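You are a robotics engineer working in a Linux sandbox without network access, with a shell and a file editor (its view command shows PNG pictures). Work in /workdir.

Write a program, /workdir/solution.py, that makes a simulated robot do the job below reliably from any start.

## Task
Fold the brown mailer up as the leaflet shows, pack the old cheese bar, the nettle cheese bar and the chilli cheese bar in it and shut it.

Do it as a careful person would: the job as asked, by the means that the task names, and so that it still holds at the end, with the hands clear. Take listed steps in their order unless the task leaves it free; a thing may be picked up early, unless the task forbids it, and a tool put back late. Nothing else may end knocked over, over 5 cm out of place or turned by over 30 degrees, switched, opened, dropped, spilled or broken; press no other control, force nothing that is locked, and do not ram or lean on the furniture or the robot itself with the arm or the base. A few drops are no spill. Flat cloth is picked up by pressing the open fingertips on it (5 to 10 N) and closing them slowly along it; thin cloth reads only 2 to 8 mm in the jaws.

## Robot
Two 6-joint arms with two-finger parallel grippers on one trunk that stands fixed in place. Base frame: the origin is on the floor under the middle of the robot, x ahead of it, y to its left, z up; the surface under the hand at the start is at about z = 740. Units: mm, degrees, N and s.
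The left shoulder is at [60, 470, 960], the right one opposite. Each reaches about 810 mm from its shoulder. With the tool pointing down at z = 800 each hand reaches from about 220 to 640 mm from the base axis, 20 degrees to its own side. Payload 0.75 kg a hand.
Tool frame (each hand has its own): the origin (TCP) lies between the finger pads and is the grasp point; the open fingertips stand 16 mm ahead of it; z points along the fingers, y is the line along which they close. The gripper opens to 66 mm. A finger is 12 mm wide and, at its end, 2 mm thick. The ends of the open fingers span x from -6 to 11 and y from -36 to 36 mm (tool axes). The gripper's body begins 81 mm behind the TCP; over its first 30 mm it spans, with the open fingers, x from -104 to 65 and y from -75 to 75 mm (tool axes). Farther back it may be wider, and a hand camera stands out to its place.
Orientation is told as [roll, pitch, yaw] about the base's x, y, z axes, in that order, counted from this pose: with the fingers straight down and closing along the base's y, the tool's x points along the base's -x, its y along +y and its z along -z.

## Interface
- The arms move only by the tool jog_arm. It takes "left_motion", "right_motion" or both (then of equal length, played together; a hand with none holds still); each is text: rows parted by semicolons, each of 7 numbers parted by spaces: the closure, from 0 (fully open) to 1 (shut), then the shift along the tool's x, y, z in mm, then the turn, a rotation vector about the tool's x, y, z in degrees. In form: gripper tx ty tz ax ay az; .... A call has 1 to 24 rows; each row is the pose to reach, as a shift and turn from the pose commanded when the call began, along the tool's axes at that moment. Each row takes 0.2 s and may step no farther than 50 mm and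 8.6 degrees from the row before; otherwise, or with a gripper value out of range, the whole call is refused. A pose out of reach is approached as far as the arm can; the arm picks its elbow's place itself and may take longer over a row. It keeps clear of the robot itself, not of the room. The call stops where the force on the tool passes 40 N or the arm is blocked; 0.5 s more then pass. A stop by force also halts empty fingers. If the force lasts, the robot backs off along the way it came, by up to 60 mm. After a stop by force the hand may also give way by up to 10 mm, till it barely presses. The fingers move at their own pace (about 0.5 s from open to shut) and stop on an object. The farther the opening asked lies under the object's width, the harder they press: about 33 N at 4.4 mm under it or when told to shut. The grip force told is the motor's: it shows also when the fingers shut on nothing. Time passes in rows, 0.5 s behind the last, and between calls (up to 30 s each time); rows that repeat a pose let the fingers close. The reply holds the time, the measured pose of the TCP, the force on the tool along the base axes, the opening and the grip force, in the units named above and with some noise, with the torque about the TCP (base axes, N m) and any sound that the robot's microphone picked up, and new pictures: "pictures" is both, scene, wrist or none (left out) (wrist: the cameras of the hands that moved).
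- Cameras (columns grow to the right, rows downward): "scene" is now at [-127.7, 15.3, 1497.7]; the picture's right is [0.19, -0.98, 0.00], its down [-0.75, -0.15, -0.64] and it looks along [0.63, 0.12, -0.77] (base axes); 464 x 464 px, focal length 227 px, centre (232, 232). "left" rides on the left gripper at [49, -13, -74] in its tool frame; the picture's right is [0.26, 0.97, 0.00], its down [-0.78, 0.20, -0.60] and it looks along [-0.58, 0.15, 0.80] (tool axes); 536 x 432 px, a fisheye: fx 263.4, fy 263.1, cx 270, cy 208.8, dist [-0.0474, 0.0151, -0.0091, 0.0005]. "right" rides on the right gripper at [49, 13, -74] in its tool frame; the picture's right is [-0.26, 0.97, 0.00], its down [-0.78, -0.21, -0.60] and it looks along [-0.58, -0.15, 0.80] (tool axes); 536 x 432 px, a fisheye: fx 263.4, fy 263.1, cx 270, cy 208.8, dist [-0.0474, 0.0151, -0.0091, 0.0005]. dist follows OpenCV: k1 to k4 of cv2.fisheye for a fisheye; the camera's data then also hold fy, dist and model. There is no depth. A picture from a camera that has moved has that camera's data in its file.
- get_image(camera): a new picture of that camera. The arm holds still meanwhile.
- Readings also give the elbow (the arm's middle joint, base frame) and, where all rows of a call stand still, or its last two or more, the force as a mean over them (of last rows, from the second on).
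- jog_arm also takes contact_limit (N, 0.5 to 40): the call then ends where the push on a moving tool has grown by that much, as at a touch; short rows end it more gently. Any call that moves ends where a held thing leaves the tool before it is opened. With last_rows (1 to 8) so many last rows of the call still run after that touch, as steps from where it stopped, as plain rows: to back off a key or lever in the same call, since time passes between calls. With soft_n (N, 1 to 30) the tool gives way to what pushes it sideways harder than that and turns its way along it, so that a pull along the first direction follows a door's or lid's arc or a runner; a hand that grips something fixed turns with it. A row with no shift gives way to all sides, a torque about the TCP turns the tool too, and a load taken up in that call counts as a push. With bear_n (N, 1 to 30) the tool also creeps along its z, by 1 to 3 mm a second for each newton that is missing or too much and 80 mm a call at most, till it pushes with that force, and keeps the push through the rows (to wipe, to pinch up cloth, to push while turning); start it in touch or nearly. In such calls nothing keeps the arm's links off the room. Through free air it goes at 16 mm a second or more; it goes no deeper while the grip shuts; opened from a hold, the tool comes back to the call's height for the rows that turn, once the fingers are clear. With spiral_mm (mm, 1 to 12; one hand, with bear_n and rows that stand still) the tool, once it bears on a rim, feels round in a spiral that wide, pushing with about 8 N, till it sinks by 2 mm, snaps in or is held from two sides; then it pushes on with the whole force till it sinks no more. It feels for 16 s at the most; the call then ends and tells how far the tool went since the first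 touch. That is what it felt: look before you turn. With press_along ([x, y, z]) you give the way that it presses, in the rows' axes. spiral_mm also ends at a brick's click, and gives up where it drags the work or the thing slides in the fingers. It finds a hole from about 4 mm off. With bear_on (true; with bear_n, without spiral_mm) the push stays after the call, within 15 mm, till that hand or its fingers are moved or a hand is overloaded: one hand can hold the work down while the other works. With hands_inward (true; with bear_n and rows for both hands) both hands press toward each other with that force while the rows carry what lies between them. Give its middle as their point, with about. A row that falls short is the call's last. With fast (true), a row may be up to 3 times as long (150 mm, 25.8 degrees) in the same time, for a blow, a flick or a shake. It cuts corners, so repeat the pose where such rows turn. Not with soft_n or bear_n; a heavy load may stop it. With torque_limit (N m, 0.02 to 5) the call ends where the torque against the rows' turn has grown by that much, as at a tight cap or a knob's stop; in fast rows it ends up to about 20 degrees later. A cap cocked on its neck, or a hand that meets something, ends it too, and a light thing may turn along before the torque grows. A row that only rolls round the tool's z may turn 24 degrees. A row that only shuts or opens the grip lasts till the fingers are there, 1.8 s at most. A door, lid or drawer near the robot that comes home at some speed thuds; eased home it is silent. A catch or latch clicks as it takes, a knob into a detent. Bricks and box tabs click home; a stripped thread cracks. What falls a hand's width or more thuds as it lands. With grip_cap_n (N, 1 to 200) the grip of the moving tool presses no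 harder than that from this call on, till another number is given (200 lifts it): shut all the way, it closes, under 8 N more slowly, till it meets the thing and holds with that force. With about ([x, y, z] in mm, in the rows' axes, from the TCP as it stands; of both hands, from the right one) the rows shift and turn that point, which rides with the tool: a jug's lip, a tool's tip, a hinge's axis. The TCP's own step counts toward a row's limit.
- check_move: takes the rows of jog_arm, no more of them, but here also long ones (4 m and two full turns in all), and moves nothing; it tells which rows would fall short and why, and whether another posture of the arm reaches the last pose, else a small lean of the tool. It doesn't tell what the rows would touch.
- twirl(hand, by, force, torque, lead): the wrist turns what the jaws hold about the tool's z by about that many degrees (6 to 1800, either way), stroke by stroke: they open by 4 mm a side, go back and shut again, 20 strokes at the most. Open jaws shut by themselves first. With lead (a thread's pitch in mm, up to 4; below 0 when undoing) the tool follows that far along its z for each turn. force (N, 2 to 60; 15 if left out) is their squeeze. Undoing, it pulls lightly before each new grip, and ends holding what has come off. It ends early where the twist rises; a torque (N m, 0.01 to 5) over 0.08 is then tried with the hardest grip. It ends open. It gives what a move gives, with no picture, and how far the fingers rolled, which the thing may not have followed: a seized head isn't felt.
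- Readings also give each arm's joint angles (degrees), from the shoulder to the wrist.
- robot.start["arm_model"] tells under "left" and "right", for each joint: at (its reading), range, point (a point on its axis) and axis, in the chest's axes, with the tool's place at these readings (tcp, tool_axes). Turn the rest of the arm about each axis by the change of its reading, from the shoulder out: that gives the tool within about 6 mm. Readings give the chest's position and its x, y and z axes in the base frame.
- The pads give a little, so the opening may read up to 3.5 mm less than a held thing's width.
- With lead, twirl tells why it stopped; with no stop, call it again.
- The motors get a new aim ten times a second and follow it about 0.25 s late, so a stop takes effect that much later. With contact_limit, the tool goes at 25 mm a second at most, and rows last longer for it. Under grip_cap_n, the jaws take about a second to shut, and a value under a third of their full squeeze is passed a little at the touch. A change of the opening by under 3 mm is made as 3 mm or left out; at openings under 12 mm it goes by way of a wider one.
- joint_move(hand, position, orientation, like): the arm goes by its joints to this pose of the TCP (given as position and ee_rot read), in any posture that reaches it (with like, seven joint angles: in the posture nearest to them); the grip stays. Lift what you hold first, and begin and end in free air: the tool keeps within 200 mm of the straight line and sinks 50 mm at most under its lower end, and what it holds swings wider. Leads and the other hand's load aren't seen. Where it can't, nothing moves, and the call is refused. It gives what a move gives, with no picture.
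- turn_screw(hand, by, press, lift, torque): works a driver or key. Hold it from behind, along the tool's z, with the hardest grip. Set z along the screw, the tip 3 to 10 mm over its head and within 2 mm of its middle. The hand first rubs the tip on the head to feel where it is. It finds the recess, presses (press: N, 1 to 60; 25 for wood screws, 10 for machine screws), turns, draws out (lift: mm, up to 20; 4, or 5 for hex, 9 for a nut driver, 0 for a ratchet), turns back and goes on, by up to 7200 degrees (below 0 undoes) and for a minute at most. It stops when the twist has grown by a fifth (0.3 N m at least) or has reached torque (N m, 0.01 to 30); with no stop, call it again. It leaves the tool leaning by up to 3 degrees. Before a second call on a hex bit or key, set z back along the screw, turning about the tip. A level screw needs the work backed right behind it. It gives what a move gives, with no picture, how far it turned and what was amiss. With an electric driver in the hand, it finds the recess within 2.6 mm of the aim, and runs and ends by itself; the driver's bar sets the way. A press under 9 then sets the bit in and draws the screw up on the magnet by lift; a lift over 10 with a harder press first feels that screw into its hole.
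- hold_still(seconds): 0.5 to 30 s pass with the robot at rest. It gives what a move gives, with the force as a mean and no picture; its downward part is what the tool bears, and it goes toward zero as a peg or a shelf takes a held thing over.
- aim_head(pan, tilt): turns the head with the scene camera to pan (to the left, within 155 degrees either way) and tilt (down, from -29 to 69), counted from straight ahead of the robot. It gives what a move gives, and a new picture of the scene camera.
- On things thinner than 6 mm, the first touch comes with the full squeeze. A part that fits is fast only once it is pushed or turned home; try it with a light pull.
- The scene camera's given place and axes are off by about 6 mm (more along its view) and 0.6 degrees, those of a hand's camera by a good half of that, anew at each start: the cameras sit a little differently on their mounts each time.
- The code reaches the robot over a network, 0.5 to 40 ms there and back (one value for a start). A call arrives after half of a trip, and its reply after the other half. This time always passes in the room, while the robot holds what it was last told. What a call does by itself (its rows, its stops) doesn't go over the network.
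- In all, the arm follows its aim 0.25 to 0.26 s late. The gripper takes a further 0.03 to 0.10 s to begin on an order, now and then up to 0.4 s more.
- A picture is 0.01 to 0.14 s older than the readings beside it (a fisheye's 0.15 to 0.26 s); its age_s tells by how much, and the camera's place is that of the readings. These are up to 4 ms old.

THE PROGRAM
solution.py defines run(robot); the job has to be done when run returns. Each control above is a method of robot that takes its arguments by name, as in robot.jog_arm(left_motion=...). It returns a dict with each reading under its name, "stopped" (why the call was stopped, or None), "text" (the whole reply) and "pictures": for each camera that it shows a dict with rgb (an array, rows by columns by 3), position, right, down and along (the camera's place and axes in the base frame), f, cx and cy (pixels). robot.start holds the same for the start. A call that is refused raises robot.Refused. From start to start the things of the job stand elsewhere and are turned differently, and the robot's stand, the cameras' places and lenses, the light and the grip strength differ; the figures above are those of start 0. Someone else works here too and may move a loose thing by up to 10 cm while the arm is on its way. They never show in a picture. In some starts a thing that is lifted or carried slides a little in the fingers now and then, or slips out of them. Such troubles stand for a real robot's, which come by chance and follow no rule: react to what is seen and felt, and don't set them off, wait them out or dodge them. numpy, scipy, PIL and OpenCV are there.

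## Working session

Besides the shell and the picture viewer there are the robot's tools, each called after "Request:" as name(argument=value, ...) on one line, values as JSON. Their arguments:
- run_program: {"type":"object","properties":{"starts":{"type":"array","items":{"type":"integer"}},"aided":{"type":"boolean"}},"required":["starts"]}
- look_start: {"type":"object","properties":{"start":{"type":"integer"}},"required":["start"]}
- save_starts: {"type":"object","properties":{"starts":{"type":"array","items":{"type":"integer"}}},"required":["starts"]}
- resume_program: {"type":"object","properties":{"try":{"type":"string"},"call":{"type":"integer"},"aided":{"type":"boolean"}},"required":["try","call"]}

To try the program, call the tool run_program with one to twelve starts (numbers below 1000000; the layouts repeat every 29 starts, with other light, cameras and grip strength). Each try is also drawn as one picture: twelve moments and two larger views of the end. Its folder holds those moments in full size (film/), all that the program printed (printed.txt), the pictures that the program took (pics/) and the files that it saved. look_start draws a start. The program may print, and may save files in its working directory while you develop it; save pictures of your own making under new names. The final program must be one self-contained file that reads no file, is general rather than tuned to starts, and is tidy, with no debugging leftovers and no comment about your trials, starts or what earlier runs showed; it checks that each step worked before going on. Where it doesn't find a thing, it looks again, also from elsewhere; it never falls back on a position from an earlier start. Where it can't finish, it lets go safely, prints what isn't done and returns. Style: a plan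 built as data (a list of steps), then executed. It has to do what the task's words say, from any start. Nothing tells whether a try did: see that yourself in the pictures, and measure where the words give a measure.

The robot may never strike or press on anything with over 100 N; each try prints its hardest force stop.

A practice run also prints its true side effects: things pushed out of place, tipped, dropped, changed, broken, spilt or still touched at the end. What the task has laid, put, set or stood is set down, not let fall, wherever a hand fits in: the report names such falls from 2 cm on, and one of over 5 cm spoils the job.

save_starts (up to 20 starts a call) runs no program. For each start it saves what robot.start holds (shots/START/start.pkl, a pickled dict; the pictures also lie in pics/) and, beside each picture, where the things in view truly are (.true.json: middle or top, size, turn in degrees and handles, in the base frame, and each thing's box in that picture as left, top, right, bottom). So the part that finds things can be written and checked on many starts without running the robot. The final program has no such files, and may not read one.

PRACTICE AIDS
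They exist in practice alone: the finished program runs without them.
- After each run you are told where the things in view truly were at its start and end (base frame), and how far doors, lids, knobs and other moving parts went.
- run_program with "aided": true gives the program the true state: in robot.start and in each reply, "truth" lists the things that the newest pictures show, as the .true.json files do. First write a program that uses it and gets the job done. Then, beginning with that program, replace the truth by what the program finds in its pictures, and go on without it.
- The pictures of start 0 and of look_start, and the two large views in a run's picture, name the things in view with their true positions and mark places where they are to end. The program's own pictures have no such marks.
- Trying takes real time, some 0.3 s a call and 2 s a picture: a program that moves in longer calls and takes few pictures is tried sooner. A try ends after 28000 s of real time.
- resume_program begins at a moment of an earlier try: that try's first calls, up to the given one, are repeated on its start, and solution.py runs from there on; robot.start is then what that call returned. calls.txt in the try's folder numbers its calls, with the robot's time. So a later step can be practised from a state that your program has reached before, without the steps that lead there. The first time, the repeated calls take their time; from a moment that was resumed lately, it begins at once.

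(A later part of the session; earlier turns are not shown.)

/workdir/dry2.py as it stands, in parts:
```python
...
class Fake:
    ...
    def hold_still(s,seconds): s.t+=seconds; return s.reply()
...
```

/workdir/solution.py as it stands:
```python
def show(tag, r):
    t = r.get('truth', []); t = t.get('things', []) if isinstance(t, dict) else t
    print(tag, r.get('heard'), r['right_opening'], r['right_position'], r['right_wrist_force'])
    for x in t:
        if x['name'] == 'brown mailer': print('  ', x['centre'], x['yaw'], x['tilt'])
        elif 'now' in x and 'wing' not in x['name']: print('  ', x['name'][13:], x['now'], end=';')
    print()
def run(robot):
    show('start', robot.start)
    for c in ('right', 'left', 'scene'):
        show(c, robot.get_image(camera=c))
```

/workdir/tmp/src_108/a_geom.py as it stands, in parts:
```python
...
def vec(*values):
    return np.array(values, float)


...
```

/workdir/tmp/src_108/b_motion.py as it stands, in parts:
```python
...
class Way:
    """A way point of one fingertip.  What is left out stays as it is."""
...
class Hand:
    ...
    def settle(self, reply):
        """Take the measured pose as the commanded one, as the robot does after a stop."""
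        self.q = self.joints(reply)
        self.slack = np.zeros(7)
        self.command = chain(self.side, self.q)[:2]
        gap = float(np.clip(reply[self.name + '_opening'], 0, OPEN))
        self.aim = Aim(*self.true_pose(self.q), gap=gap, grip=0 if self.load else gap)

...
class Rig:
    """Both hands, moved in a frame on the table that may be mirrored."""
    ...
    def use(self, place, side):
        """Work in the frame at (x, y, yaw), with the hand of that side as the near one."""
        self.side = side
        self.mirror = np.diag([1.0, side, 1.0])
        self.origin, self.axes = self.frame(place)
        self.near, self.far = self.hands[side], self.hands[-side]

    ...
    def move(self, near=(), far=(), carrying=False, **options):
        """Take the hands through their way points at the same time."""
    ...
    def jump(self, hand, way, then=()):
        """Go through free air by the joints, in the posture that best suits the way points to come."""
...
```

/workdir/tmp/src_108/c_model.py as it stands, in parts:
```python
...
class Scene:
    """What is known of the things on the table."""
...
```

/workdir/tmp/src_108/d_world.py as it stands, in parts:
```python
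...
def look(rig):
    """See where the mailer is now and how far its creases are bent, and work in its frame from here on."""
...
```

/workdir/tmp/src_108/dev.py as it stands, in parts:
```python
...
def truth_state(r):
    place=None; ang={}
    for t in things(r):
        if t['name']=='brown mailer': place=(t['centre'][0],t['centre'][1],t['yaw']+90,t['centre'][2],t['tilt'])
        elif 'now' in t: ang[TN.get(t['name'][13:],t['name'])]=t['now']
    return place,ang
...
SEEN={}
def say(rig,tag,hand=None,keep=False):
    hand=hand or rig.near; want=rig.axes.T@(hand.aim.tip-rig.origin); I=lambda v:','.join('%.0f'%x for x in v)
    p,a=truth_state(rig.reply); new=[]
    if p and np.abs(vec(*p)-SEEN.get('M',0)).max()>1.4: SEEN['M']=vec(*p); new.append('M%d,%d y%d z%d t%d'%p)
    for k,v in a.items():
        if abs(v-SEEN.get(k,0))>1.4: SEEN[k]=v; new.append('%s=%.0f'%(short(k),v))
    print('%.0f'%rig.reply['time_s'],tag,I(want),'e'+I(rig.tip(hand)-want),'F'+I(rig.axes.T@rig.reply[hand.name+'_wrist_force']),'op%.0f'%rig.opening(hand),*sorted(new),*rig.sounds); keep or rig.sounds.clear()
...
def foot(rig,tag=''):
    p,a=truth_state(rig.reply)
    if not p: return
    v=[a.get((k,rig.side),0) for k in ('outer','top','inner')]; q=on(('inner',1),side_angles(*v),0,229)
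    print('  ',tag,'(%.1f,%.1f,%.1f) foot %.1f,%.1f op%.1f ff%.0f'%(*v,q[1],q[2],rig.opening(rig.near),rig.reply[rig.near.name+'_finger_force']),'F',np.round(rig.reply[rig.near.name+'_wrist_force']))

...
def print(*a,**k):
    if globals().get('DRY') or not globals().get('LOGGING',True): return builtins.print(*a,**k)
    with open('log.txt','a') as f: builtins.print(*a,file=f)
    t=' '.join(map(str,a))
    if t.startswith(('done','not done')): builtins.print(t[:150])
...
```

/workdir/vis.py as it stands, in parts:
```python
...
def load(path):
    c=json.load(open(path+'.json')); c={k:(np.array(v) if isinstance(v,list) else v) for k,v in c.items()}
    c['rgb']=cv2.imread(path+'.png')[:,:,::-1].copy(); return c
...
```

```bash
cd /workdir && ls runs | tr '\n' ' ' | cut -c1-200; echo; for f in $(ls -d runs/0[6-9]* runs/10* ); do [ -f $f/log.txt ] && grep -q "^   shut (" $f/log.txt && grep -E "^   (shut|light|open|pressed) \(" $f/log.txt | sed -E 's/ op[0-9.]+ ff[0-9]+ F.*//; s/^ +//; s/foot //' | tr '\n' '|' | sed "s#^#$(basename $f) #; s#|shut#\n     shut#g" && echo; done | grep -v '^$' | tail -80 | cut -c1-170
```

```text
003_start1 004_start0 005_start0 006_start0 007_start0 007_start3 008_start0 009_start0 009_start19 010_start19 011_start19 012_start19 013_start19 014_start19 015_start19 016_start19 017_start19 018_

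     shut (90.3,72.6,107.6) 97.0,2.6|light (90.1,80.6,99.8) 97.0,1.7|open (89.6,80.7,98.5) 95.8,1.8|pressed (89.5,87.7,91.6) 95.8,0.9|
078_start9 shut (90.3,69.8,110.2) 96.9,2.9|light (90.4,79.5,100.9) 97.0,1.8|open (89.6,79.6,99.6) 95.8,1.9|pressed (89.5,86.5,92.8) 95.8,1.1
     shut (90.3,73.4,106.8) 97.0,2.5|light (89.7,80.3,100.0) 96.9,1.8|open (89.6,80.5,98.7) 95.8,1.8|pressed (89.5,87.1,92.2) 95.8,1.0|
079_start5 shut (90.5,46.3,127.0) 91.4,5.6|light (90.5,49.2,124.0) 91.0,5.4|open (88.4,34.9,117.3) 71.8,14.0|pressed (90.4,59.5,120.0) 96.9,4.0|
080_start5 shut (90.3,73.1,107.1) 97.0,2.5|light (89.7,80.5,99.9) 97.0,1.8|open (89.6,80.6,98.6) 95.8,1.8|pressed (89.5,86.9,92.4) 95.8,1.0|
082_start14 shut (90.3,70.5,109.6) 97.0,2.8|light (90.0,80.6,99.8) 97.0,1.7|open (89.6,80.7,98.5) 95.8,1.8|pressed (89.5,87.1,92.2) 95.8,1.0
     shut (90.3,72.8,107.3) 96.9,2.6|light (90.4,79.5,100.8) 96.9,1.8|open (89.6,79.9,99.3) 95.8,1.9|pressed (89.5,86.9,92.4) 95.8,1.0|
082_start15 shut (90.3,69.4,110.6) 96.9,3.0|light (90.3,80.7,99.7) 97.0,1.7|open (89.6,80.8,98.5) 95.9,1.7|pressed (89.5,87.1,92.2) 95.8,1.0
     shut (90.3,73.5,106.7) 97.0,2.5|light (90.3,80.2,100.2) 97.0,1.7|open (89.6,80.3,98.9) 95.8,1.8|pressed (89.5,87.2,92.1) 95.8,1.0|
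082_start17 shut (90.3,70.5,109.6) 97.0,2.8|light (90.3,80.8,99.6) 97.0,1.7|open (89.6,80.9,98.3) 95.8,1.7|pressed (89.5,87.7,91.6) 95.8,0.9
     shut (90.3,73.5,106.7) 97.0,2.5|light (90.3,80.1,100.2) 96.9,1.7|open (89.6,80.2,99.0) 95.8,1.8|pressed (89.5,87.2,92.1) 95.8,1.0|
082_start18 shut (90.3,69.6,110.4) 96.9,2.9|light (90.3,79.7,100.6) 96.9,1.8|open (89.6,79.4,99.8) 95.8,1.9|pressed (89.5,87.0,92.3) 95.8,1.0
     shut (90.3,73.0,107.2) 97.0,2.6|light (90.3,80.4,99.9) 96.9,1.7|open (89.6,80.6,98.6) 95.8,1.8|pressed (89.5,87.1,92.2) 95.8,1.0|
082_start21 shut (90.3,70.3,109.8) 97.0,2.9|light (90.3,81.2,99.2) 97.0,1.6|open (89.6,81.2,98.0) 95.7,1.7|pressed (89.5,87.3,92.0) 95.8,1.0
     shut (90.3,73.0,107.2) 97.0,2.6|light (90.4,74.8,105.4) 96.9,2.3|open (89.6,79.2,100.0) 95.8,1.9|pressed (89.5,86.6,92.7) 95.8,1.1|
082_start23 shut (90.3,70.6,109.5) 97.0,2.8|light (90.4,80.6,99.8) 97.0,1.7|open (89.6,80.6,98.6) 95.8,1.8|pressed (89.5,91.4,87.9) 95.8,0.5
     shut (90.3,74.8,105.4) 96.9,2.3|light (90.4,79.5,100.8) 96.9,1.8|open (89.6,79.7,99.5) 95.8,1.9|pressed (89.5,87.1,92.2) 95.8,1.0|
082_start24 shut (90.3,69.7,110.4) 97.0,2.9|light (90.0,80.0,100.3) 96.9,1.8|open (89.6,79.9,99.3) 95.8,1.9|pressed (89.5,87.7,91.6) 95.8,0.9
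     shut (90.3,72.9,107.2) 96.9,2.6|light (90.3,80.9,99.5) 97.0,1.6|open (89.6,81.0,98.2) 95.7,1.7|pressed (89.5,86.8,92.5) 95.8,1.0|
082_start26 shut (90.3,69.8,110.2) 96.9,2.9|light (90.4,79.6,100.8) 97.0,1.8|open (89.6,79.9,99.3) 95.8,1.9|pressed (89.5,86.7,92.6) 95.8,1.1
     shut (90.3,73.5,106.7) 97.0,2.5|light (90.2,80.6,99.8) 97.0,1.7|open (89.6,80.7,98.5) 95.8,1.8|pressed (89.5,86.6,92.7) 95.8,1.1|
082_start27 shut (90.3,70.1,110.0) 97.0,2.9|light (89.7,80.9,99.4) 96.9,1.7|open (89.6,81.1,98.1) 95.7,1.7|pressed (89.5,87.9,91.4) 95.8,0.9
     shut (90.3,73.2,107.0) 97.0,2.5|light (90.3,80.0,100.3) 96.9,1.7|open (89.6,80.2,99.0) 95.8,1.8|pressed (89.5,87.2,92.1) 95.8,1.0|
082_start28 shut (90.3,69.6,110.4) 96.9,2.9|light (90.2,80.3,100.0) 96.9,1.7|open (89.6,80.4,98.9) 95.9,1.8|pressed (89.5,87.2,92.1) 95.8,1.0
     shut (90.4,75.5,104.8) 97.0,2.3|light (90.3,80.7,99.7) 97.0,1.7|open (89.6,80.8,98.4) 95.8,1.7|pressed (89.5,87.2,92.1) 95.8,1.0|
086_start32 shut (90.3,69.2,110.8) 96.9,3.0|light (90.4,73.1,107.1) 97.0,2.5|open (89.7,74.1,104.9) 95.7,2.5|pressed (89.5,86.7,92.6) 95.8,1.1
     shut (90.3,73.3,106.9) 97.0,2.5|light (90.3,80.6,99.8) 97.0,1.7|open (89.6,80.7,98.5) 95.8,1.8|pressed (89.5,86.9,92.4) 95.8,1.0|
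086_start34 shut (90.3,70.5,109.6) 97.0,2.8|light (90.2,80.1,100.2) 96.9,1.7|open (89.6,80.0,99.2) 95.8,1.8|pressed (89.5,87.5,91.8) 95.8,1.0
     shut (90.3,73.8,106.4) 97.0,2.5|light (90.0,80.1,100.2) 96.9,1.8|open (89.6,80.3,98.9) 95.8,1.8|pressed (89.5,86.4,92.9) 95.8,1.1|
086_start36 shut (90.3,69.7,110.3) 96.9,2.9|light (89.9,76.2,104.1) 97.0,2.2|open (89.7,75.7,103.4) 95.8,2.3|pressed (89.5,87.9,91.4) 95.8,0.9
     shut (90.3,72.6,107.5) 96.9,2.6|light (90.0,80.6,99.8) 97.0,1.7|open (89.6,80.7,98.5) 95.8,1.8|pressed (89.5,87.3,92.0) 95.8,1.0|
086_start40 shut (90.3,69.7,110.3) 96.9,2.9|light (90.1,77.2,103.0) 96.9,2.1|open (89.6,77.1,102.0) 95.7,2.2|pressed (89.5,86.8,92.5) 95.8,1.0
     shut (90.3,74.1,106.1) 97.0,2.4|light (90.3,80.2,100.1) 96.9,1.7|open (89.6,80.4,98.8) 95.8,1.8|pressed (89.5,87.7,91.6) 95.8,0.9|
086_start41 shut (90.3,69.4,110.6) 96.9,3.0|light (90.0,80.1,100.3) 97.0,1.8|open (89.6,80.2,99.0) 95.8,1.8|pressed (89.5,86.9,92.4) 95.8,1.0
     shut (90.3,73.9,106.3) 97.0,2.5|light (90.4,79.6,100.8) 97.0,1.8|open (89.6,79.9,99.3) 95.8,1.9|pressed (89.5,87.3,92.0) 95.8,1.0|
086_start44 shut (90.3,69.8,110.3) 97.0,2.9|light (90.4,71.1,109.0) 97.0,2.8|open (89.8,72.0,107.0) 95.8,2.7|pressed (89.5,87.5,91.8) 95.8,1.0
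     shut (90.3,72.5,107.6) 96.9,2.6|light (90.4,80.6,99.8) 97.0,1.7|open (89.6,80.7,98.5) 95.8,1.8|pressed (89.5,87.2,92.1) 95.8,1.0|
086_start45 shut (90.3,69.8,110.2) 96.9,2.9|light (90.4,71.5,108.6) 96.9,2.7|open (89.7,73.1,105.9) 95.8,2.6|pressed (89.5,86.6,92.7) 95.8,1.1
     shut (90.3,72.9,107.3) 97.0,2.6|light (90.4,74.6,105.6) 96.9,2.4|open (89.6,78.9,100.3) 95.8,2.0|pressed (89.5,87.2,92.1) 95.8,1.0|
086_start47 shut (90.3,70.0,110.1) 97.0,2.9|light (90.2,72.2,107.9) 96.9,2.7|open (89.8,69.5,109.1) 95.5,3.0|pressed (89.8,69.6,108.8) 95.3,3.0
     shut (90.3,68.8,111.2) 97.0,3.0|light (90.2,70.3,109.7) 96.9,2.9|open (88.2,63.8,90.9) 71.9,10.3|pressed (90.1,65.8,114.0) 96.9,3.4|
086_start49 shut (90.3,69.8,110.2) 96.9,2.9|light (90.4,74.7,105.5) 96.9,2.4|open (89.7,75.2,103.9) 95.8,2.4|pressed (89.5,87.3,92.0) 95.8,1.0
     shut (90.3,73.1,107.1) 97.0,2.5|light (90.3,80.7,99.7) 97.0,1.7|open (89.6,80.8,98.4) 95.8,1.7|pressed (89.5,86.0,93.3) 95.8,1.1|
086_start51 shut (90.3,69.6,110.4) 96.9,2.9|light (90.4,72.7,107.5) 97.0,2.6|open (89.6,76.2,102.9) 95.8,2.3|pressed (89.5,87.4,91.9) 95.8,1.0
     shut (90.3,72.6,107.6) 97.0,2.6|light (90.4,80.6,99.8) 97.0,1.7|open (89.6,80.7,98.5) 95.8,1.8|pressed (89.5,87.2,92.1) 95.8,1.0|
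086_start54 shut (90.3,70.8,109.3) 97.0,2.8|light (89.7,79.5,100.9) 97.0,1.9|open (89.6,79.4,99.8) 95.8,1.9|pressed (89.5,87.0,92.3) 95.8,1.0
     shut (90.3,74.0,106.2) 97.0,2.4|light (90.3,80.5,99.9) 97.0,1.7|open (89.6,80.7,98.5) 95.8,1.8|pressed (89.5,87.2,92.1) 95.8,1.0|
086_start56 shut (90.3,69.9,110.1) 96.9,2.9|light (90.4,74.1,106.1) 97.0,2.4|open (89.6,77.3,101.8) 95.7,2.2|pressed (89.5,87.3,92.0) 95.8,1.0
     shut (90.3,72.4,107.7) 96.9,2.6|light (90.4,80.6,99.7) 96.9,1.7|open (89.6,80.7,98.5) 95.8,1.8|pressed (89.5,87.1,92.2) 95.8,1.0|
087_start47 shut (90.3,68.4,111.6) 97.0,3.1|light (90.3,69.3,110.7) 96.9,3.0|open (88.3,62.7,93.3) 73.1,9.8|pressed (90.2,64.2,115.6) 97.0,3.5|
088_start47 shut (90.3,70.4,109.7) 97.0,2.8|light (90.4,81.2,99.2) 97.0,1.6|open (89.6,81.3,97.9) 95.7,1.7|pressed (89.5,89.1,90.2) 95.8,0.8
     shut (90.3,74.5,105.8) 97.1,2.4|light (90.3,80.5,99.8) 96.9,1.7|open (89.6,80.6,98.6) 95.8,1.8|pressed (89.5,87.1,92.2) 95.8,1.0|
089_start47 shut (90.3,69.5,110.6) 97.0,2.9|light (90.3,75.0,105.2) 96.9,2.3|open (89.7,74.4,104.7) 95.8,2.5|pressed (89.5,90.0,89.3) 95.8,0.7|
097_start47 shut (90.3,69.8,110.2) 96.9,2.9|light (90.2,80.5,99.9) 97.0,1.7|open (89.6,80.6,98.6) 95.8,1.8|pressed (89.5,90.9,88.4) 95.8,0.6|
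098_start58 shut (90.3,69.4,110.7) 97.0,3.0|light (90.0,80.2,100.2) 97.0,1.8|open (89.6,80.3,98.9) 95.8,1.8|pressed (89.5,87.7,91.6) 95.8,0.9
     shut (90.3,72.7,107.5) 97.0,2.6|light (90.0,80.9,99.5) 97.0,1.7|open (89.6,81.0,98.2) 95.7,1.7|pressed (89.5,88.0,91.3) 95.8,0.9|
098_start59 shut (90.3,70.1,109.9) 96.9,2.9|light (89.9,78.0,102.3) 97.0,2.0|open (89.6,77.7,101.4) 95.7,2.1|pressed (89.5,89.9,89.4) 95.8,0.7
     shut (90.3,72.4,107.7) 96.9,2.6|light (89.7,81.0,99.4) 97.0,1.7|open (89.6,81.1,98.1) 95.7,1.7|pressed (89.5,88.9,90.4) 95.8,0.8|
098_start60 shut (90.3,70.1,110.0) 97.0,2.9|light (89.7,80.7,99.6) 96.9,1.7|open (89.6,80.9,98.3) 95.8,1.7|pressed (89.5,89.7,89.6) 95.8,0.7
     shut (90.3,72.9,107.3) 97.0,2.6|light (89.7,81.0,99.4) 97.0,1.7|open (89.6,81.1,98.1) 95.7,1.7|pressed (89.5,88.6,90.7) 95.8,0.8|
098_start62 shut (90.3,70.2,109.9) 97.0,2.9|light (89.7,80.7,99.6) 96.9,1.7|open (89.6,80.8,98.4) 95.8,1.7|pressed (89.5,89.3,90.1) 95.9,0.8
     shut (90.3,73.1,107.1) 97.0,2.5|light (90.3,81.0,99.3) 96.9,1.6|open (89.6,81.2,98.1) 95.8,1.7|pressed (89.5,92.8,86.5) 95.8,0.3|
098_start66 shut (90.3,69.8,110.3) 97.0,2.9|light (90.3,80.8,99.6) 97.0,1.7|open (89.6,80.8,98.4) 95.8,1.7|pressed (89.5,88.2,91.1) 95.8,0.9
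     shut (90.3,72.1,108.0) 96.9,2.7|light (90.3,80.5,99.9) 97.0,1.7|open (89.6,80.6,98.6) 95.8,1.8|pressed (89.5,89.4,89.9) 95.8,0.7|
098_start67 shut (90.3,69.8,110.3) 97.0,2.9|light (89.9,80.4,99.9) 96.9,1.7|open (89.6,80.3,98.9) 95.8,1.8|pressed (89.5,87.3,92.0) 95.8,1.0
     shut (90.3,73.2,107.0) 97.0,2.5|light (89.7,80.7,99.6) 96.9,1.7|open (89.6,80.9,98.3) 95.8,1.7|pressed (89.5,92.4,86.9) 95.8,0.4|
098_start68 shut (90.3,69.5,110.6) 97.0,2.9|light (90.3,80.5,99.9) 97.0,1.7|open (89.6,80.6,98.6) 95.8,1.8|pressed (89.5,90.3,89.0) 95.8,0.6
     shut (90.3,73.1,107.0) 96.9,2.5|light (90.4,80.1,100.3) 97.0,1.7|open (89.6,80.1,99.1) 95.8,1.8|pressed (89.5,86.9,92.4) 95.8,1.0|
098_start69 shut (90.3,70.8,109.3) 97.0,2.8|light (90.3,79.3,101.1) 97.0,1.8|open (89.6,78.9,100.3) 95.8,2.0|pressed (89.5,87.5,91.8) 95.8,1.0
     shut (90.3,73.4,106.7) 96.9,2.5|light (90.3,80.4,100.0) 97.0,1.7|open (89.6,80.5,98.7) 95.8,1.8|pressed (89.5,88.3,91.0) 95.8,0.9|
098_start71 shut (90.3,69.8,110.3) 97.0,2.9|light (90.0,80.5,99.9) 97.0,1.7|open (89.6,80.6,98.6) 95.8,1.8|pressed (89.5,88.4,90.9) 95.8,0.9
     shut (90.3,73.1,107.1) 97.0,2.5|light (90.1,80.4,100.0) 97.0,1.7|open (89.6,80.5,98.7) 95.8,1.8|pressed (89.6,95.0,85.4) 96.9,0.1|
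098_start76 shut (90.3,70.2,109.9) 97.0,2.9|light (90.0,80.5,99.8) 96.9,1.7|open (89.6,80.7,98.5) 95.8,1.8|pressed (89.5,87.6,91.7) 95.8,1.0
     shut (90.3,73.1,107.0) 96.9,2.5|light (90.0,81.0,99.3) 96.9,1.7|open (89.6,81.2,98.0) 95.7,1.7|pressed (89.5,89.6,89.7) 95.8,0.7|
098_start77 shut (90.3,69.9,110.2) 97.0,2.9|light (89.9,78.9,101.3) 96.8,1.9|open (89.6,78.9,100.2) 95.7,2.0|pressed (89.5,88.7,90.6) 95.8,0.8
     shut (90.3,73.7,106.5) 97.0,2.5|light (90.2,80.4,99.9) 96.9,1.7|open (89.6,80.6,98.6) 95.8,1.8|pressed (89.5,89.7,89.6) 95.8,0.7|
109_start1001 shut (90.3,70.1,110.0) 97.0,2.9|light (90.4,73.2,107.0) 97.0,2.5|open (89.6,77.0,102.1) 95.7,2.2|pressed (89.5,90.2,89.1) 95.8,0.6
     shut (90.3,74.0,106.2) 97.0,2.4|light (90.2,80.5,99.8) 96.9,1.7|open (89.6,80.7,98.5) 95.8,1.8|pressed (89.5,88.4,90.9) 95.8,0.9|
109_start1010 shut (90.3,70.5,109.6) 97.0,2.8|light (90.4,79.5,100.9) 97.0,1.8|open (89.6,79.6,99.6) 95.8,1.9|pressed (89.5,90.6,88.7) 95.8,0.6
     shut (90.3,73.3,106.9) 97.0,2.5|light (90.2,80.6,99.8) 97.0,1.7|open (89.6,80.7,98.5) 95.8,1.8|pressed (89.5,90.6,88.7) 95.8,0.6|
```

```bash
cd /workdir && cat src/d_world.py && sed -n 1,119p src/c_model.py && ls runs/109_start1005/*.pkl | tr '\n' ' ' && cat b.sh && grep -n drop runs/109_start1005/log.txt
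```

```text
# ---------------------------------------------------------------- looking

HEAD_AIMS = ((0, 55), (18, 60), (-18, 60))
PARKED = Way(at=(300, 450, 250), turn=leaning(90, 10, 90), finger=0)
TOP_LOOKOUT = Way(at=(5, 190, 165), turn=leaning(90, 36, 90), finger=0)
SIDE_LOOKOUT = Way(at=(15, 205, 215), turn=leaning(90, 62, 90), finger=0)
LOW_LOOKOUT = Way(at=(0, 215, 105), turn=leaning(90, 76, 90), finger=0)     # shows the gap under the lid
SEARCH_POSTS = [Way(at=(x, y, 190), turn=leaning(90, 10, yaw), finger=0)
                for x, y, yaw in ((420, 330, 0), (400, 350, 180), (480, 290, -70), (420, 400, 90))]
LEAFLET_POST = Way(at=(430, 130, 240), turn=leaning(180, 44, 0), finger=0)
CALIBRATION_TURNS = ((100, 42, 150), (115, 20, 90), (90, 33, 90), (180, 18, 0), (90, 52, 50), (90, 45, 0), (90, 45, -60), (180, 15, 180))


def snapshots(rig, *hands):
    """Pictures of the hands' cameras, taken when the arms have come to rest."""
    rig.wait(0.6)
    return [dict(seen(rig.robot.get_image(camera=hand.name))['pictures'][hand.name], like=hand.q) for hand in hands]


def hand_view(hand, picture):
    return View(picture, hand.camera(hand.readings_in(picture)), hand.mount)


def open_hands(rig):
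    if min(hand.aim.grip for hand in rig.hands.values()) < OPEN:
        rig.move([Way(gap=OPEN, time=0.6)], [Way(gap=OPEN, time=0.6)], grip_cap_n=200)


def park(rig, side):
    rig.use((0, 0, 0), side)
    rig.jump(rig.near, PARKED)


def head_picture(rig, attempt):
    """Take the hands out of the head's sight, and return its picture of the table."""
    for side in (1, -1):
        park(rig, side)
    pan, tilt = HEAD_AIMS[attempt % len(HEAD_AIMS)]
    picture = rig.robot.aim_head(pan=pan, tilt=tilt)['pictures']['scene']
    keep('scene', rig, picture)
    return picture


def head_view(rig, picture):
    """A picture of the head's camera, with what has been learnt of how it sits."""
    position, axes = camera_pose(picture)
    return View(picture, (position + axes @ rig.head[0], axes @ rig.head[1]))


def post_view(rig, post, side):
    """What a hand's camera sees from a post over the table."""
    rig.use((0, 0, 0), side)
    rig.jump(rig.near, post)
    open_hands(rig)
    picture, = snapshots(rig, rig.near)
    keep('search', rig, picture, rig.near.name)
    park(rig, side)
    return hand_view(rig.near, picture)


def note_leaflet(rig, view):
    """Find the leaflet; where the view is too bright to tell its white from the table, use a hand's camera."""
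    for side in (1, -1):
        if view.white.mean() < 1.13:
            view = post_view(rig, LEAFLET_POST, side)
    rig.scene.leaflet = find_leaflet(view)


def missing_bars(scene):
    return [name for name in BAR_COLOURS if name not in scene.packed and name not in scene.bars]


def note_bars(scene, view, middle, size, least):
    """Look for the missing bars in a square of the table."""
    for name in missing_bars(scene):
        match, place = find_bar(view, name, middle, size)
        print('   ', name, '%.2f' % match, place)
        if match > least and all(np.linalg.norm((place - other)[:2]) > 30 for other in scene.bars.values()):
            scene.bars[name] = place


def survey(rig):
    """Find the leaflet, the bare table and the bars that lie about; turn the head, then use the hands' cameras, for those not seen."""
    scene, views = rig.scene, []
    scene.bars = {}
    for attempt in range(len(HEAD_AIMS)):
        views.append(head_view(rig, head_picture(rig, attempt)))
        note_bars(scene, views[-1], (450, 0), 1150, 0.55)
        if not missing_bars(scene):
            break
    if abs(scene.angles.get('back', 0)) < 20:
        note_leaflet(rig, views[0])
    bare = (np.abs(views[0].tint) < 0.035) & (np.abs(views[0].light - 0.95) < 0.25) & (views[0].clear > 0)
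    points, bare = views[0].from_above(bare.astype(np.float32), (450, 0, 0), 500, 1300, 6)
    scene.table = points[cv2.erode(bare, np.ones((3, 3))) > 0.9]
    for post, side in itertools.product(SEARCH_POSTS, (1, -1)):
        if missing_bars(scene):
            note_bars(scene, post_view(rig, post, side), (450, side * 290), 580, 0.62)


def side_views(rig):
    """Views of the mailer from its left and its right, slanting and from above."""
    place, hands, pictures = rig.scene.place, list(rig.hands.values()), []
    for lookout in (LOW_LOOKOUT if rig.scene.angles.get('lid', 0) > 60 else SIDE_LOOKOUT, TOP_LOOKOUT):
        for hand in hands:
            rig.use((max(place[0], 310), place[1], np.clip(place[2], -8, 8)), hand.side)
            rig.jump(hand, lookout)
        open_hands(rig)
        pictures += snapshots(rig, *hands)
    keep('look', rig, pictures)
    return [hand_view(hand, picture) for hand, picture in zip(itertools.cycle(hands), pictures)]


def look(rig):
    """See where the mailer is now and how far its creases are bent, and work in its frame from here on."""
    scene, side = rig.scene, rig.side
    for attempt in range(len(HEAD_AIMS)):
        rig.views = side_views(rig)
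        fit = compare(rig, track(rig.views, scene))
        if fit.match > 0.6 and fit.seen > 80:
            scene.place, scene.angles, scene.before = fit.place, fit.angles, {}
            return rig.use(scene.place, side)
        scene.place = find_mailer(head_view(rig, head_picture(rig, attempt)), scene.angles)
    raise Trouble('the mailer cannot be made out')


def track(views, scene):
    """Fit the mailer to some views, trying its last-worked creases both as they were and as they should be."""
    doubts = {name: 4 if abs(scene.angles.get(name, 0)) > 5 else 1 for name in NAMES[1:] if name not in scene.fixed}
    doubts.update({name: 20 for name in scene.before})
    guesses = [{**scene.angles, **{name: angle + share * (scene.angles[name] - angle) for name, angle in scene.before.items()}}
               for share in ((1, 0.5, 0) if scene.before else (1,))]
    fit = max((Fit(views, scene.place, guess, 15, doubts, (0.7, 0.2)) for guess in guesses), key=lambda fit: fit.search(least=5))
    fit.refine()
    for name in scene.before:
        if name[0] in ('front ear', 'back ear', 'wing'):
            fit.scan(name, -20, 125)
    return fit


def learn_arms(rig):
    """Take pictures of the flat blank from many sides, and learn from them where the hands and the head really are."""
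    scene, pictures = rig.scene, {hand: [] for hand in rig.hands.values()}
    for side, hand in rig.hands.items():
        points = rig.obstacles(hand)
        for (toward, lean, yaw) in CALIBRATION_TURNS:
            turn = leaning(toward, lean, yaw)
            for x, y in ((90, 110 * abs(sin(yaw))), (90, 120), (40, 120), (20, 170)):
                rig.use((*placed(vec(x, side * y, 0), scene.place)[:2], 0), side)
                way = Way(at=-turn[:, 2] * (135 + lean / 3), turn=turn, finger=0)
                aim = rig.target(hand.aim, way)
                if rig.posture(hand, [aim]) is not None and rig.stretch(hand, aim) < 585 and clearance(aim.tcp, aim.tool, OPEN, points) > 35:
                    rig.jump(hand, way)
                    pictures[hand] += snapshots(rig, hand)
                    break
        park(rig, side)
    keep('cal', rig, list(pictures.values()))
    if min(map(len, pictures.values())) < 4:
        raise Trouble('the hands cannot get a good view of the blank')
    scene.place, share = calibrate(pictures, scene.place)
    print('calibrated', share, [len(p) for p in pictures.values()])
    for hand in pictures:
        hand.aim = Aim(*hand.true_pose(hand.q), gap=hand.aim.gap, grip=hand.aim.grip)
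    view = View(head_picture(rig, 0))
    fit = Fit([view], scene.place, {}, 0, {}, (8, 0.7))
    fit.search()
    fit.refine((4, 2.5, 2))
    shift, turn = fit.values[-6:].reshape(2, 3)
    print('head', fit.match, shift, turn)
    rig.learnt = share > 0.8 and fit.match > 0.7 and np.abs(shift).max() < 25 and np.abs(turn).max() < 2.2
    if rig.learnt:
        rig.head = shift @ view.axes, rot(*turn @ view.axes)


def calibrate(pictures, place):
    """Fit each arm's errors to its pictures of the flat blank.  Returns the blank's place and the share of pictures that agree."""
    sightings = []
    for hand, shots in pictures.items():
        views = [hand_view(hand, picture) for picture in shots]
        hand.mount = find_mount(views[0], np.mean([view.light for view in views], 0), MOUNT[hand.side])
        for picture in shots:
            fit = Fit([hand_view(hand, picture)], place, {}, 0, {}, (18, 4))
            fit.search()
            fit.refine((10, 6, 3, 2))
            if fit.match > 0.7 and fit.seen > 60:
                doubt = np.linalg.inv(fit.information) + np.diag(np.repeat((0.4, 0.08), 3) ** 2)
                sightings.append((hand, hand.readings_in(picture), fit.poses(fit.values)[2][0], np.linalg.cholesky(np.linalg.inv(doubt)).T))
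    if min(sum(sighting[0] is hand for sighting in sightings) for hand in pictures) < 4:
        return place, 0

    def misses(values):
        errors, frame = dict(zip(pictures, values[3:].reshape(2, -1))), rot(0, 0, values[2])
        apart = []
        for hand, q, (position, axes), weight in sightings:
            told, told_axes = hand.camera(q, errors[hand])
            apart.append(weight @ np.append(placed(position, values[:3]) - told, rotvec(frame @ axes @ told_axes.T)))
        return np.append(apart, (values - prior) / doubts)

    prior, doubts = np.concatenate([place, USUAL_ERRORS, USUAL_ERRORS]), np.concatenate([(30, 30, 5), ERROR_DOUBTS, ERROR_DOUBTS])
    values = least_squares(misses, prior, x_scale=doubts).x
    result = least_squares(misses, values, x_scale=doubts, loss='cauchy', f_scale=2.5)
    for hand, errors in zip(pictures, result.x[3:].reshape(2, -1)):
        hand.errors = errors
    agreeing = np.linalg.norm(result.fun[:6 * len(sightings)].reshape(-1, 6), axis=1) < 7
    return result.x[:3], agreeing.sum() / sum(map(len, pictures.values()))


# ---------------------------------------------------------------- the mailer

CARD = 3.0
WALL_X, LID_X, TUCK_X = 59.0, 118.2, 232.7
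EAR_Y, OUTER_Y, TOP_Y, INNER_Y, WING_Y = 100.0, 103.3, 162.3, 169.1, 92.0


@dataclass
class Panel:
    parent: object
    hinge: np.ndarray       # a point of the crease in the flat blank
    axis: np.ndarray        # folding up turns the panel about this
    outline: np.ndarray     # corners in the flat blank


def build_panels():
    """The panels of the blank by name; those of one side are named (part, side)."""
    def panel(parent, x, y, axis, outline):
        return Panel(parent, vec(x, y, CARD / 2), vec(*axis), np.array(outline, float))

    def both_halves(half):
        return half + [(x, -y) for x, y in reversed(half)]

    ear = [(62.5, 100), (117, 100), (115, 130), (101, 156), (67, 156), (63, 152)]
    wing = [(122, 92), (227.4, 92), (209.5, 142), (170, 142), (160, 137), (150, 131), (141, 124), (133, 116.5),
            (127, 108.5), (123.5, 101)]
    foot = [(54.5, 227.6), (43, 227.6), (41, 230.5), (23, 230.5), (21, 227.6)]
    tuck = [(TUCK_X, 87.5), (266, 87.5), (273.5, 86), (280, 82), (284, 75.5), (285.5, 68)]
    panels = {
        'floor': panel(None, 0, 0, (0, 0, 0), both_halves([(-WALL_X, OUTER_Y), (WALL_X, OUTER_Y)])),
        'front': panel('floor', -WALL_X, 0, (0, 1, 0), both_halves([(-WALL_X, EAR_Y), (-119, EAR_Y), (-119, 12), (-109, 4)])),
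        'back': panel('floor', WALL_X, 0, (0, -1, 0), both_halves([(WALL_X, EAR_Y), (LID_X, EAR_Y)])),
        'lid': panel('back', LID_X, 0, (0, -1, 0), both_halves([(LID_X, WING_Y), (TUCK_X, WING_Y)])),
        'tuck': panel('lid', TUCK_X, 0, (0, -1, 0), both_halves(tuck)),
    }
    for side in (1, -1):
        for name, parent, y, outline in (
                ('front ear', 'front', EAR_Y, [(-x, y) for x, y in ear]),
                ('back ear', 'back', EAR_Y, ear),
                ('wing', 'lid', WING_Y, wing),
                ('outer', 'floor', OUTER_Y, [(-61, OUTER_Y), (61, OUTER_Y), (61, TOP_Y), (-61, TOP_Y)]),
                ('top', ('outer', side), TOP_Y, [(-58, TOP_Y), (58, TOP_Y), (58, INNER_Y), (-58, INNER_Y)]),
                ('inner', ('top', side), INNER_Y, [(-58, INNER_Y), (58, INNER_Y)] + foot + [(-x, y) for x, y in reversed(foot)])):
            panels[name, side] = panel(parent, 0, side * y, (side, 0, 0), [(x, side * y) for x, y in outline])
    return panels


PANELS = build_panels()


def folded(angles):
    """For each panel the rotation and shift that take it from the flat blank to its folded place."""
    poses = {None: (np.eye(3), np.zeros(3))}
    for name, panel in PANELS.items():
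        turn, shift = poses[panel.parent]
        bend = rot(*panel.axis * angles.get(name, 0))
        poses[name] = (turn @ bend, shift + turn @ (panel.hinge - bend @ panel.hinge))
    return poses


def on(name, angles, x, y, z=CARD / 2):
    """Where a point of the flat blank is when the creases have these angles."""
    turn, shift = folded(angles)[name]
    return turn @ vec(x, y, z) + shift


def spread(outline, step=9):
    """Points all over a flat shape and along its edges."""
    corners = np.array(outline, np.float32)
    grid = itertools.product(*(np.arange(low + step / 2, high, step) for low, high in zip(corners.min(0), corners.max(0))))
    inside = [point for point in grid if cv2.pointPolygonTest(corners, tuple(map(float, point)), False) > 0]
    rim = [point for a, b in zip(corners, np.roll(corners, 1, 0)) for point in np.linspace(a, b, 2 + int(np.linalg.norm(a - b) / step))]
    return np.array(inside + rim, float)


def lifted(points, z):
    return np.column_stack([points, np.full(len(points), z)])


def placed(points, place):
    """Points of a frame on the table, in the base frame."""
    return points @ rot(0, 0, place[2]).T + (place[0], place[1], TABLE)


def rectangle(length, width):
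    return np.array([(1, 1), (-1, 1), (-1, -1), (1, -1)]) * (length / 2, width / 2)


BAR = vec(90, 46, 18)
BAR_POINTS = lifted(spread(rectangle(*BAR[:2])), BAR[2])
PANEL_POINTS = {name: lifted(spread(panel.outline), CARD / 2) for name, panel in PANELS.items()}
BASE_EDGE, BASE_TOP = 185, 833      # the robot's base plate overhangs the table
BASE_POINTS = np.array([(BASE_EDGE - x, y, BASE_TOP) for x in (-6, 20, 50) for y in range(-600, 601, 12)], float)


@dataclass
class Scene:
    """What is known of the things on the table."""
    place: object = None                            # the mailer's x, y and yaw
    angles: dict = field(default_factory=dict)      # how far its creases are bent
    before: dict = field(default_factory=dict)      # the earlier angles of those not seen since they were worked on
    fixed: set = field(default_factory=set)         # the creases that the side walls have locked
    bars: dict = field(default_factory=dict)        # x, y and yaw of each bar that lies about
    packed: dict = field(default_factory=dict)      # for each bar in the box, at which end it lies (0: in between)
    leaflet: np.ndarray = field(default_factory=lambda: np.zeros((0, 3)))
    table: np.ndarray = field(default_factory=lambda: np.zeros((0, 3)))     # points that are bare table

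    def mailer_points(self):
        if self.place is None:
            return np.zeros((0, 3))
        poses = folded(self.angles)
        return placed(np.concatenate([PANEL_POINTS[name] @ poses[name][0].T + poses[name][1] for name in PANELS]), self.place)

    def points(self, but=None):
        bars = [placed(BAR_POINTS, bar) for name, bar in self.bars.items() if name != but]
        bars += [placed(BAR_POINTS + (0, 54 * end, CARD), self.place) for end in self.packed.values()]
        return np.concatenate([self.mailer_points(), self.leaflet, BASE_POINTS] + bars)


runs/109_start1005/keep01_scene.pkl runs/109_start1005/keep02_scene.pkl runs/109_start1005/keep03_cal.pkl runs/109_start1005/keep04_scene.pkl runs/109_start1005/keep05_scene.pkl runs/109_start1005/keep06_look.pkl runs/109_start1005/keep07_bar.pkl runs/109_start1005/keep08_look.pkl runs/109_start1005/keep09_bar.pkl runs/109_start1005/keep10_look.pkl runs/109_start1005/keep11_scene.pkl runs/109_start1005/keep12_look.pkl runs/109_start1005/keep13_bar.pkl runs/109_start1005/keep14_look.pkl runs/109_start1005/keep15_look.pkl runs/109_start1005/keep16_scene.pkl runs/109_start1005/keep17_look.pkl runs/109_start1005/keep18_look.pkl runs/109_start1005/keep19_scene.pkl runs/109_start1005/keep20_look.pkl runs/109_start1005/keep21_look.pkl runs/109_start1005/state01.pkl runs/109_start1005/state02.pkl runs/109_start1005/state03.pkl runs/109_start1005/state04.pkl runs/109_start1005/state05.pkl #!/bin/bash
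# b.sh exp.py -> solution.py
cd /workdir/src; cat a_geom.py b_motion.py c_model.py $(ls d_*.py e_*.py f_*.py g_*.py h_*.py 2>/dev/null) dev.py "$@" > ../solution.py
```

```bash
cd /workdir && python3 - <<'E'
import pickle,base64
k=pickle.load(open('runs/109_start1005/state03.pkl','rb'))
d=dict(head=k['head'],off=k['off'],cal={s:(h[0],h[1]) for s,h in k['hands'].items()})
print(k['off'],k['drop'])
open('src/x_bed.py','w').write(f'''
import base64
def bed(robot):
    k=pickle.loads(base64.b64decode({base64.b64encode(pickle.dumps(d))!r}))
    r=robot.hold_still(seconds=0.5)
    class R:
        start=r
        Refused=robot.Refused
        def __getattr__(self,n): return getattr(robot,n)
    rig=Rig(R(),Scene()); rig.head,rig.learnt=k['head'],True; SEEN['off']=k['off']
    for s,h in rig.hands.items():
        h.errors,h.mount=k['cal'][s]; h.settle(r)
    p,a=truth_state(r); rig.scene.place=vec(*p[:3])+k['off']; rig.scene.angles={{'front':84,'back':83,**a}}
    rig.use(rig.scene.place,-1); look(rig)
    return rig
''')
E
cat > src/x5.py <<'E'
def run(robot):
    rig=bed(robot)
    rig.jump(rig.near, Way(at=(SIDE_X - 17, 100, 90), turn=ASTRIDE, finger=0))
    rig.move([Way(gap=30, time=0.6), Way(at=(SIDE_X, 100.3, 21))]); say(rig,'astride'); foot(rig)
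    rig.move([Way(at=(SIDE_X, 100.3, 21), turn=ASTRIDE, finger=0, gap=9, grip=0, push=(0, 0, 0), time=1.4), Way()], grip_cap_n=200)
    say(rig,'shut'); foot(rig, 'shut')
    rig.move([Way(time=0.6)], grip_cap_n=7); foot(rig,'cap')
    for z,p in ((18,3),(15,6),(12,9),(10,12),(8,15)):
        rig.move([Way(at=(SIDE_X + (21-z)*.2, 100.3, z), push=(0, 0, -p), time=0.6), Way(time=0.2)]); say(rig,'d'); foot(rig)
    rig.move([Way(gap=30, push=(0, 0, 0), time=0.6), Way(time=0.4)],grip_cap_n=200); say(rig,'open'); foot(rig)
    rig.move([Way(by=(-17, 0, 85))]); say(rig,'up'); foot(rig)
    print('done')
E
./b.sh x_bed.py x5.py
```

```text
[-0.74386446 -2.95459951 -0.64146247] {1: 2.0, -1: 2.0}
```

Request:
resume_program(try="runs/108_start1005", call=464, aided=true)

```text
start 1005: the program ran to its end; ended at 738 s after 23 calls; force stops 0; side effects: none; picture: runs/111_start1005/film.png
truly, at the start (base frame, mm): brown mailer middle [370.0, 39.0, 741.0], turned -95.0 degrees; old cheese bar middle [411.0, 369.0, 749.0], turned -141.0 degrees; brown mailer inside top [374.0, 39.0, 743.0], turned -95.0 degrees; nettle cheese bar middle [654.0, 180.0, 749.0], turned -92.0 degrees; chilli cheese bar middle [436.0, -393.0, 749.0], turned 121.0 degrees; brown mailer left wall top middle [384.0, 204.0, 741.0], turned to 0.0 degrees (shut 90.0, open 0.0); brown mailer left outer wall middle [382.0, 172.0, 741.0], turned to -0.0 degrees (shut 90.0, open 0.0); brown mailer left inner wall middle [387.0, 236.0, 741.0], turned to 0.0 degrees (shut 90.0, open 0.0); brown mailer left back ear middle [468.0, 157.0, 741.0], turned to 0.0 degrees (shut 90.0, open 0.0); brown mailer left front ear middle [294.0, 172.0, 741.0], turned to -0.0 degrees (shut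 90.0, open 0.0); brown mailer left lid wing middle [556.0, 137.0, 741.0], turned to 0.0 degrees (shut 90.0, open 0.0); brown mailer back wall middle [458.0, 31.0, 741.0], turned to -0.0 degrees (shut 90.0, open 0.0); brown mailer front wall middle [282.0, 47.0, 741.0], turned to 0.0 degrees (shut 90.0, open 0.0); brown mailer lid middle [545.0, 24.0, 741.0], turned to -0.0 degrees (shut 90.0, open 0.0); brown mailer right front ear middle [272.0, -79.0, 741.0], turned to -0.0 degrees (shut 90.0, open 0.0); brown mailer right outer wall middle [359.0, -93.0, 741.0], turned to -0.0 degrees (shut 90.0, open 0.0)
truly, at the end (base frame, mm): brown mailer middle [392.0, 22.0, 741.0], turned -90.0 degrees; old cheese bar middle [438.0, 482.0, 749.0], turned 152.0 degrees; brown mailer inside top [396.0, 22.0, 743.0], turned -90.0 degrees; nettle cheese bar middle [586.0, 300.0, 749.0], turned -45.0 degrees; chilli cheese bar middle [445.0, -493.0, 749.0], turned -33.0 degrees; brown mailer right wall top middle [393.0, -78.0, 802.0], turned to 71.2 degrees (shut 90.0, open 0.0); brown mailer right front ear middle [356.0, -78.0, 773.0], turned to 89.5 degrees (shut 90.0, open 0.0); brown mailer right inner wall middle [393.0, -74.0, 774.0], turned to 107.7 degrees (shut 90.0, open 0.0); brown mailer right outer wall middle [393.0, -81.0, 771.0], turned to 89.9 degrees (shut 90.0, open 0.0); brown mailer right back ear middle [429.0, -78.0, 773.0], turned to 89.6 degrees (shut 90.0, open 0.0); brown mailer right lid wing middle [465.0, -91.0, 858.0], turned to 1.4 degrees (shut 90.0, open 0.0); brown mailer left lid wing middle [464.0, 136.0, 858.0], turned to 0.1 degrees (shut 90.0, open 0.0); brown mailer front wall middle [330.0, 22.0, 771.0], turned to 83.0 degrees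 (shut 90.0, open 0.0); brown mailer lid middle [465.0, 23.0, 857.0], turned to 0.5 degrees (shut 90.0, open 0.0); brown mailer back wall middle [455.0, 23.0, 771.0], turned to 83.1 degrees (shut 90.0, open 0.0); brown mailer left back ear middle [428.0, 125.0, 773.0], turned to 84.8 degrees (shut 90.0, open 0.0)
truly, parts that move: brown mailer left wall top turns from 90 (shut) to 0 (open) degrees: 0 at the start, 0 to 0.8 on the way, 0.8 at the end; brown mailer left outer wall turns from 90 (shut) to 0 (open) degrees: -0 at the start, -0 to -0 on the way, -0 at the end; brown mailer left inner wall turns from 90 (shut) to 0 (open) degrees: 0 at the start, 0 to 0.8 on the way, 0.8 at the end; brown mailer left back ear turns from 90 (shut) to 0 (open) degrees: 0 at the start, 0 to 84.9 on the way, 84.8 at the end; brown mailer left front ear turns from 90 (shut) to 0 (open) degrees: -0 at the start, -0 to 84.9 on the way, 84.9 at the end; brown mailer left lid wing turns from 90 (shut) to 0 (open) degrees: 0 at the start, 0 to 0.1 on the way, 0.1 at the end; brown mailer back wall turns from 90 (shut) to 0 (open) degrees: -0 at the start, -0 to 83.2 on the way, 83.1 at the end; brown mailer front wall turns from 90 (shut) to 0 (open) degrees: 0 at the start, 0 to 84 on the way, 83 at the end
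done
```

```bash
cd /workdir; cat $(ls -d runs/1* | tail -1)/log.txt
```

```text
708 LOOK 389,12,-0 d-0.7,-0.4,0.4 m0.90/1304 Rfe=82(90)
715 astride -25,100,21 e-1,-0,2 F-4,6,3 op30 M390,15 y0 z742 t0 Rbe=90 Rfe=90 Ri=109 Ro=90 Rt=70 b=83 f=84
    (89.8,69.5,109.1) foot 95.5,3.0 op30.0 ff0 F [-4. -6.  3.]
727 shut -25,100,21 e1,-1,1 F-2,3,3 op9 M390,17 y0 z741 t0
   shut (90.3,69.9,110.1) foot 96.9,2.9 op8.8 ff9 F [-2. -3.  3.]
   cap (90.3,69.9,110.1) foot 96.9,2.9 op8.8 ff9 F [-1. -3.  3.]
729 d -24,100,18 e1,-3,4 F-6,7,10 op9
    (90.4,70.5,109.6) foot 97.0,2.8 op8.8 ff8 F [-6. -7. 10.]
731 d -24,100,15 e1,-3,3 F-3,3,12 op9 Rt=71
    (90.4,71.0,109.0) foot 96.9,2.8 op9.0 ff9 F [-3. -3. 12.]
732 d -23,100,12 e1,-3,1 F-1,2,12 op9
    (90.3,71.9,108.3) foot 97.0,2.7 op9.0 ff9 F [-1. -2. 12.]
733 d -23,100,10 e0,-3,-1 F-2,2,13 op9 Ri=108 Rt=73
    (90.3,72.7,107.5) foot 97.0,2.6 op8.8 ff8 F [-2. -2. 13.]
735 d -22,100,8 e1,-3,-3 F1,-2,13 op10
    (90.3,73.2,107.0) foot 97.0,2.5 op9.6 ff10 F [ 1.  2. 13.]
736 open -22,100,8 e3,1,-3 F1,1,1 op30 Lbe=85 M393,23 y0 z741 t0 Rt=71
    (90.0,71.2,107.7) foot 95.7,2.8 op30.0 ff0 F [ 1. -1.  1.]
738 up -39,100,93 e-0,1,-3 F0,-1,-5 op30
    (89.9,71.2,107.7) foot 95.7,2.8 op30.0 ff0 F [ 0.  1. -5.]
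done
```

```bash
cd /workdir && grep -hE "^   (shut|light|open) \(" runs/098_start{58,59,60}/log.txt runs/086_start47/log.txt runs/109_start1001/log.txt | cut -c1-100; cat runs/111_start1005/calls.txt | tail -14
```

```text
   shut (90.3,69.4,110.7) foot 97.0,3.0 op8.3 ff33 F [ 4.  8. -3.]
   light (90.0,80.2,100.2) foot 97.0,1.8 op9.6 ff2 F [-4. -4.  9.]
   open (89.6,80.3,98.9) foot 95.8,1.8 op29.6 ff0 F [ 4.  6. -1.]
   shut (90.3,72.7,107.5) foot 97.0,2.6 op8.4 ff33 F [ 4. -8. -2.]
   light (90.0,80.9,99.5) foot 97.0,1.7 op9.6 ff3 F [-3.  2.  8.]
   open (89.6,81.0,98.2) foot 95.7,1.7 op29.7 ff0 F [ 4. -6. -1.]
   shut (90.3,70.1,109.9) foot 96.9,2.9 op8.6 ff19 F [ 5.  8. -2.]
   light (89.9,78.0,102.3) foot 97.0,2.0 op9.7 ff2 F [-4. -6.  7.]
   open (89.6,77.7,101.4) foot 95.7,2.1 op29.6 ff0 F [ 5.  6. -2.]
   shut (90.3,72.4,107.7) foot 96.9,2.6 op8.6 ff23 F [ 2. -5. -4.]
   light (89.7,81.0,99.4) foot 97.0,1.7 op9.7 ff2 F [-6.  8. 12.]
   open (89.6,81.1,98.1) foot 95.7,1.7 op30.6 ff0 F [ 6. -6. -2.]
   shut (90.3,70.1,110.0) foot 97.0,2.9 op8.7 ff19 F [ 3.  8. -3.]
   light (89.7,80.7,99.6) foot 96.9,1.7 op9.6 ff2 F [-3. -4.  9.]
   open (89.6,80.9,98.3) foot 95.8,1.7 op29.4 ff0 F [ 4.  6. -2.]
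   shut (90.3,72.9,107.3) foot 97.0,2.6 op8.7 ff23 F [ 5. -7. -1.]
   light (89.7,81.0,99.4) foot 97.0,1.7 op9.6 ff2 F [-5.  7. 10.]
   open (89.6,81.1,98.1) foot 95.7,1.7 op30.4 ff0 F [ 5. -5. -2.]
   shut (90.3,70.0,110.1) foot 97.0,2.9 op8.3 ff29 F [ 4.  8. -3.]
   light (90.2,72.2,107.9) foot 96.9,2.7 op9.4 ff3 F [-5. -6.  6.]
   open (89.8,69.5,109.1) foot 95.5,3.0 op30.4 ff0 F [-1.  0. -5.]
   shut (90.3,68.8,111.2) foot 97.0,3.0 op8.3 ff28 F [-3. -6.  3.]
   light (90.2,70.3,109.7) foot 96.9,2.9 op9.4 ff3 F [-3. -5.  7.]
   open (88.2,63.8,90.9) foot 71.9,10.3 op29.9 ff0 F [ 0. -0. -6.]
   shut (90.3,70.1,110.0) foot 97.0,2.9 op8.5 ff21 F [ 5.  8. -2.]
   light (90.4,73.2,107.0) foot 97.0,2.5 op8.5 ff22 F [-7. -8. 17.]
   open (89.6,77.0,102.1) foot 95.7,2.2 op29.6 ff0 F [ 4.  5. -3.]
   shut (90.3,74.0,106.2) foot 97.0,2.4 op8.5 ff33 F [ 3. -9. -3.]
   light (90.2,80.5,99.8) foot 96.9,1.7 op9.5 ff2 F [-4.  6.  9.]
   open (89.6,80.7,98.5) foot 95.8,1.8 op30.3 ff0 F [ 4. -6. -1.]
474 708.5 s get_image
475 708.5 s get_image
476 711.2 s joint_move
477 712.5 s joint_move
478 714.9 s jog_arm
479 727.0 s jog_arm
480 728.1 s jog_arm
481 729.4 s jog_arm
482 730.8 s jog_arm
483 732.1 s jog_arm
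484 733.4 s jog_arm
485 734.7 s jog_arm
486 736.2 s jog_arm
487 738.0 s jog_arm
```

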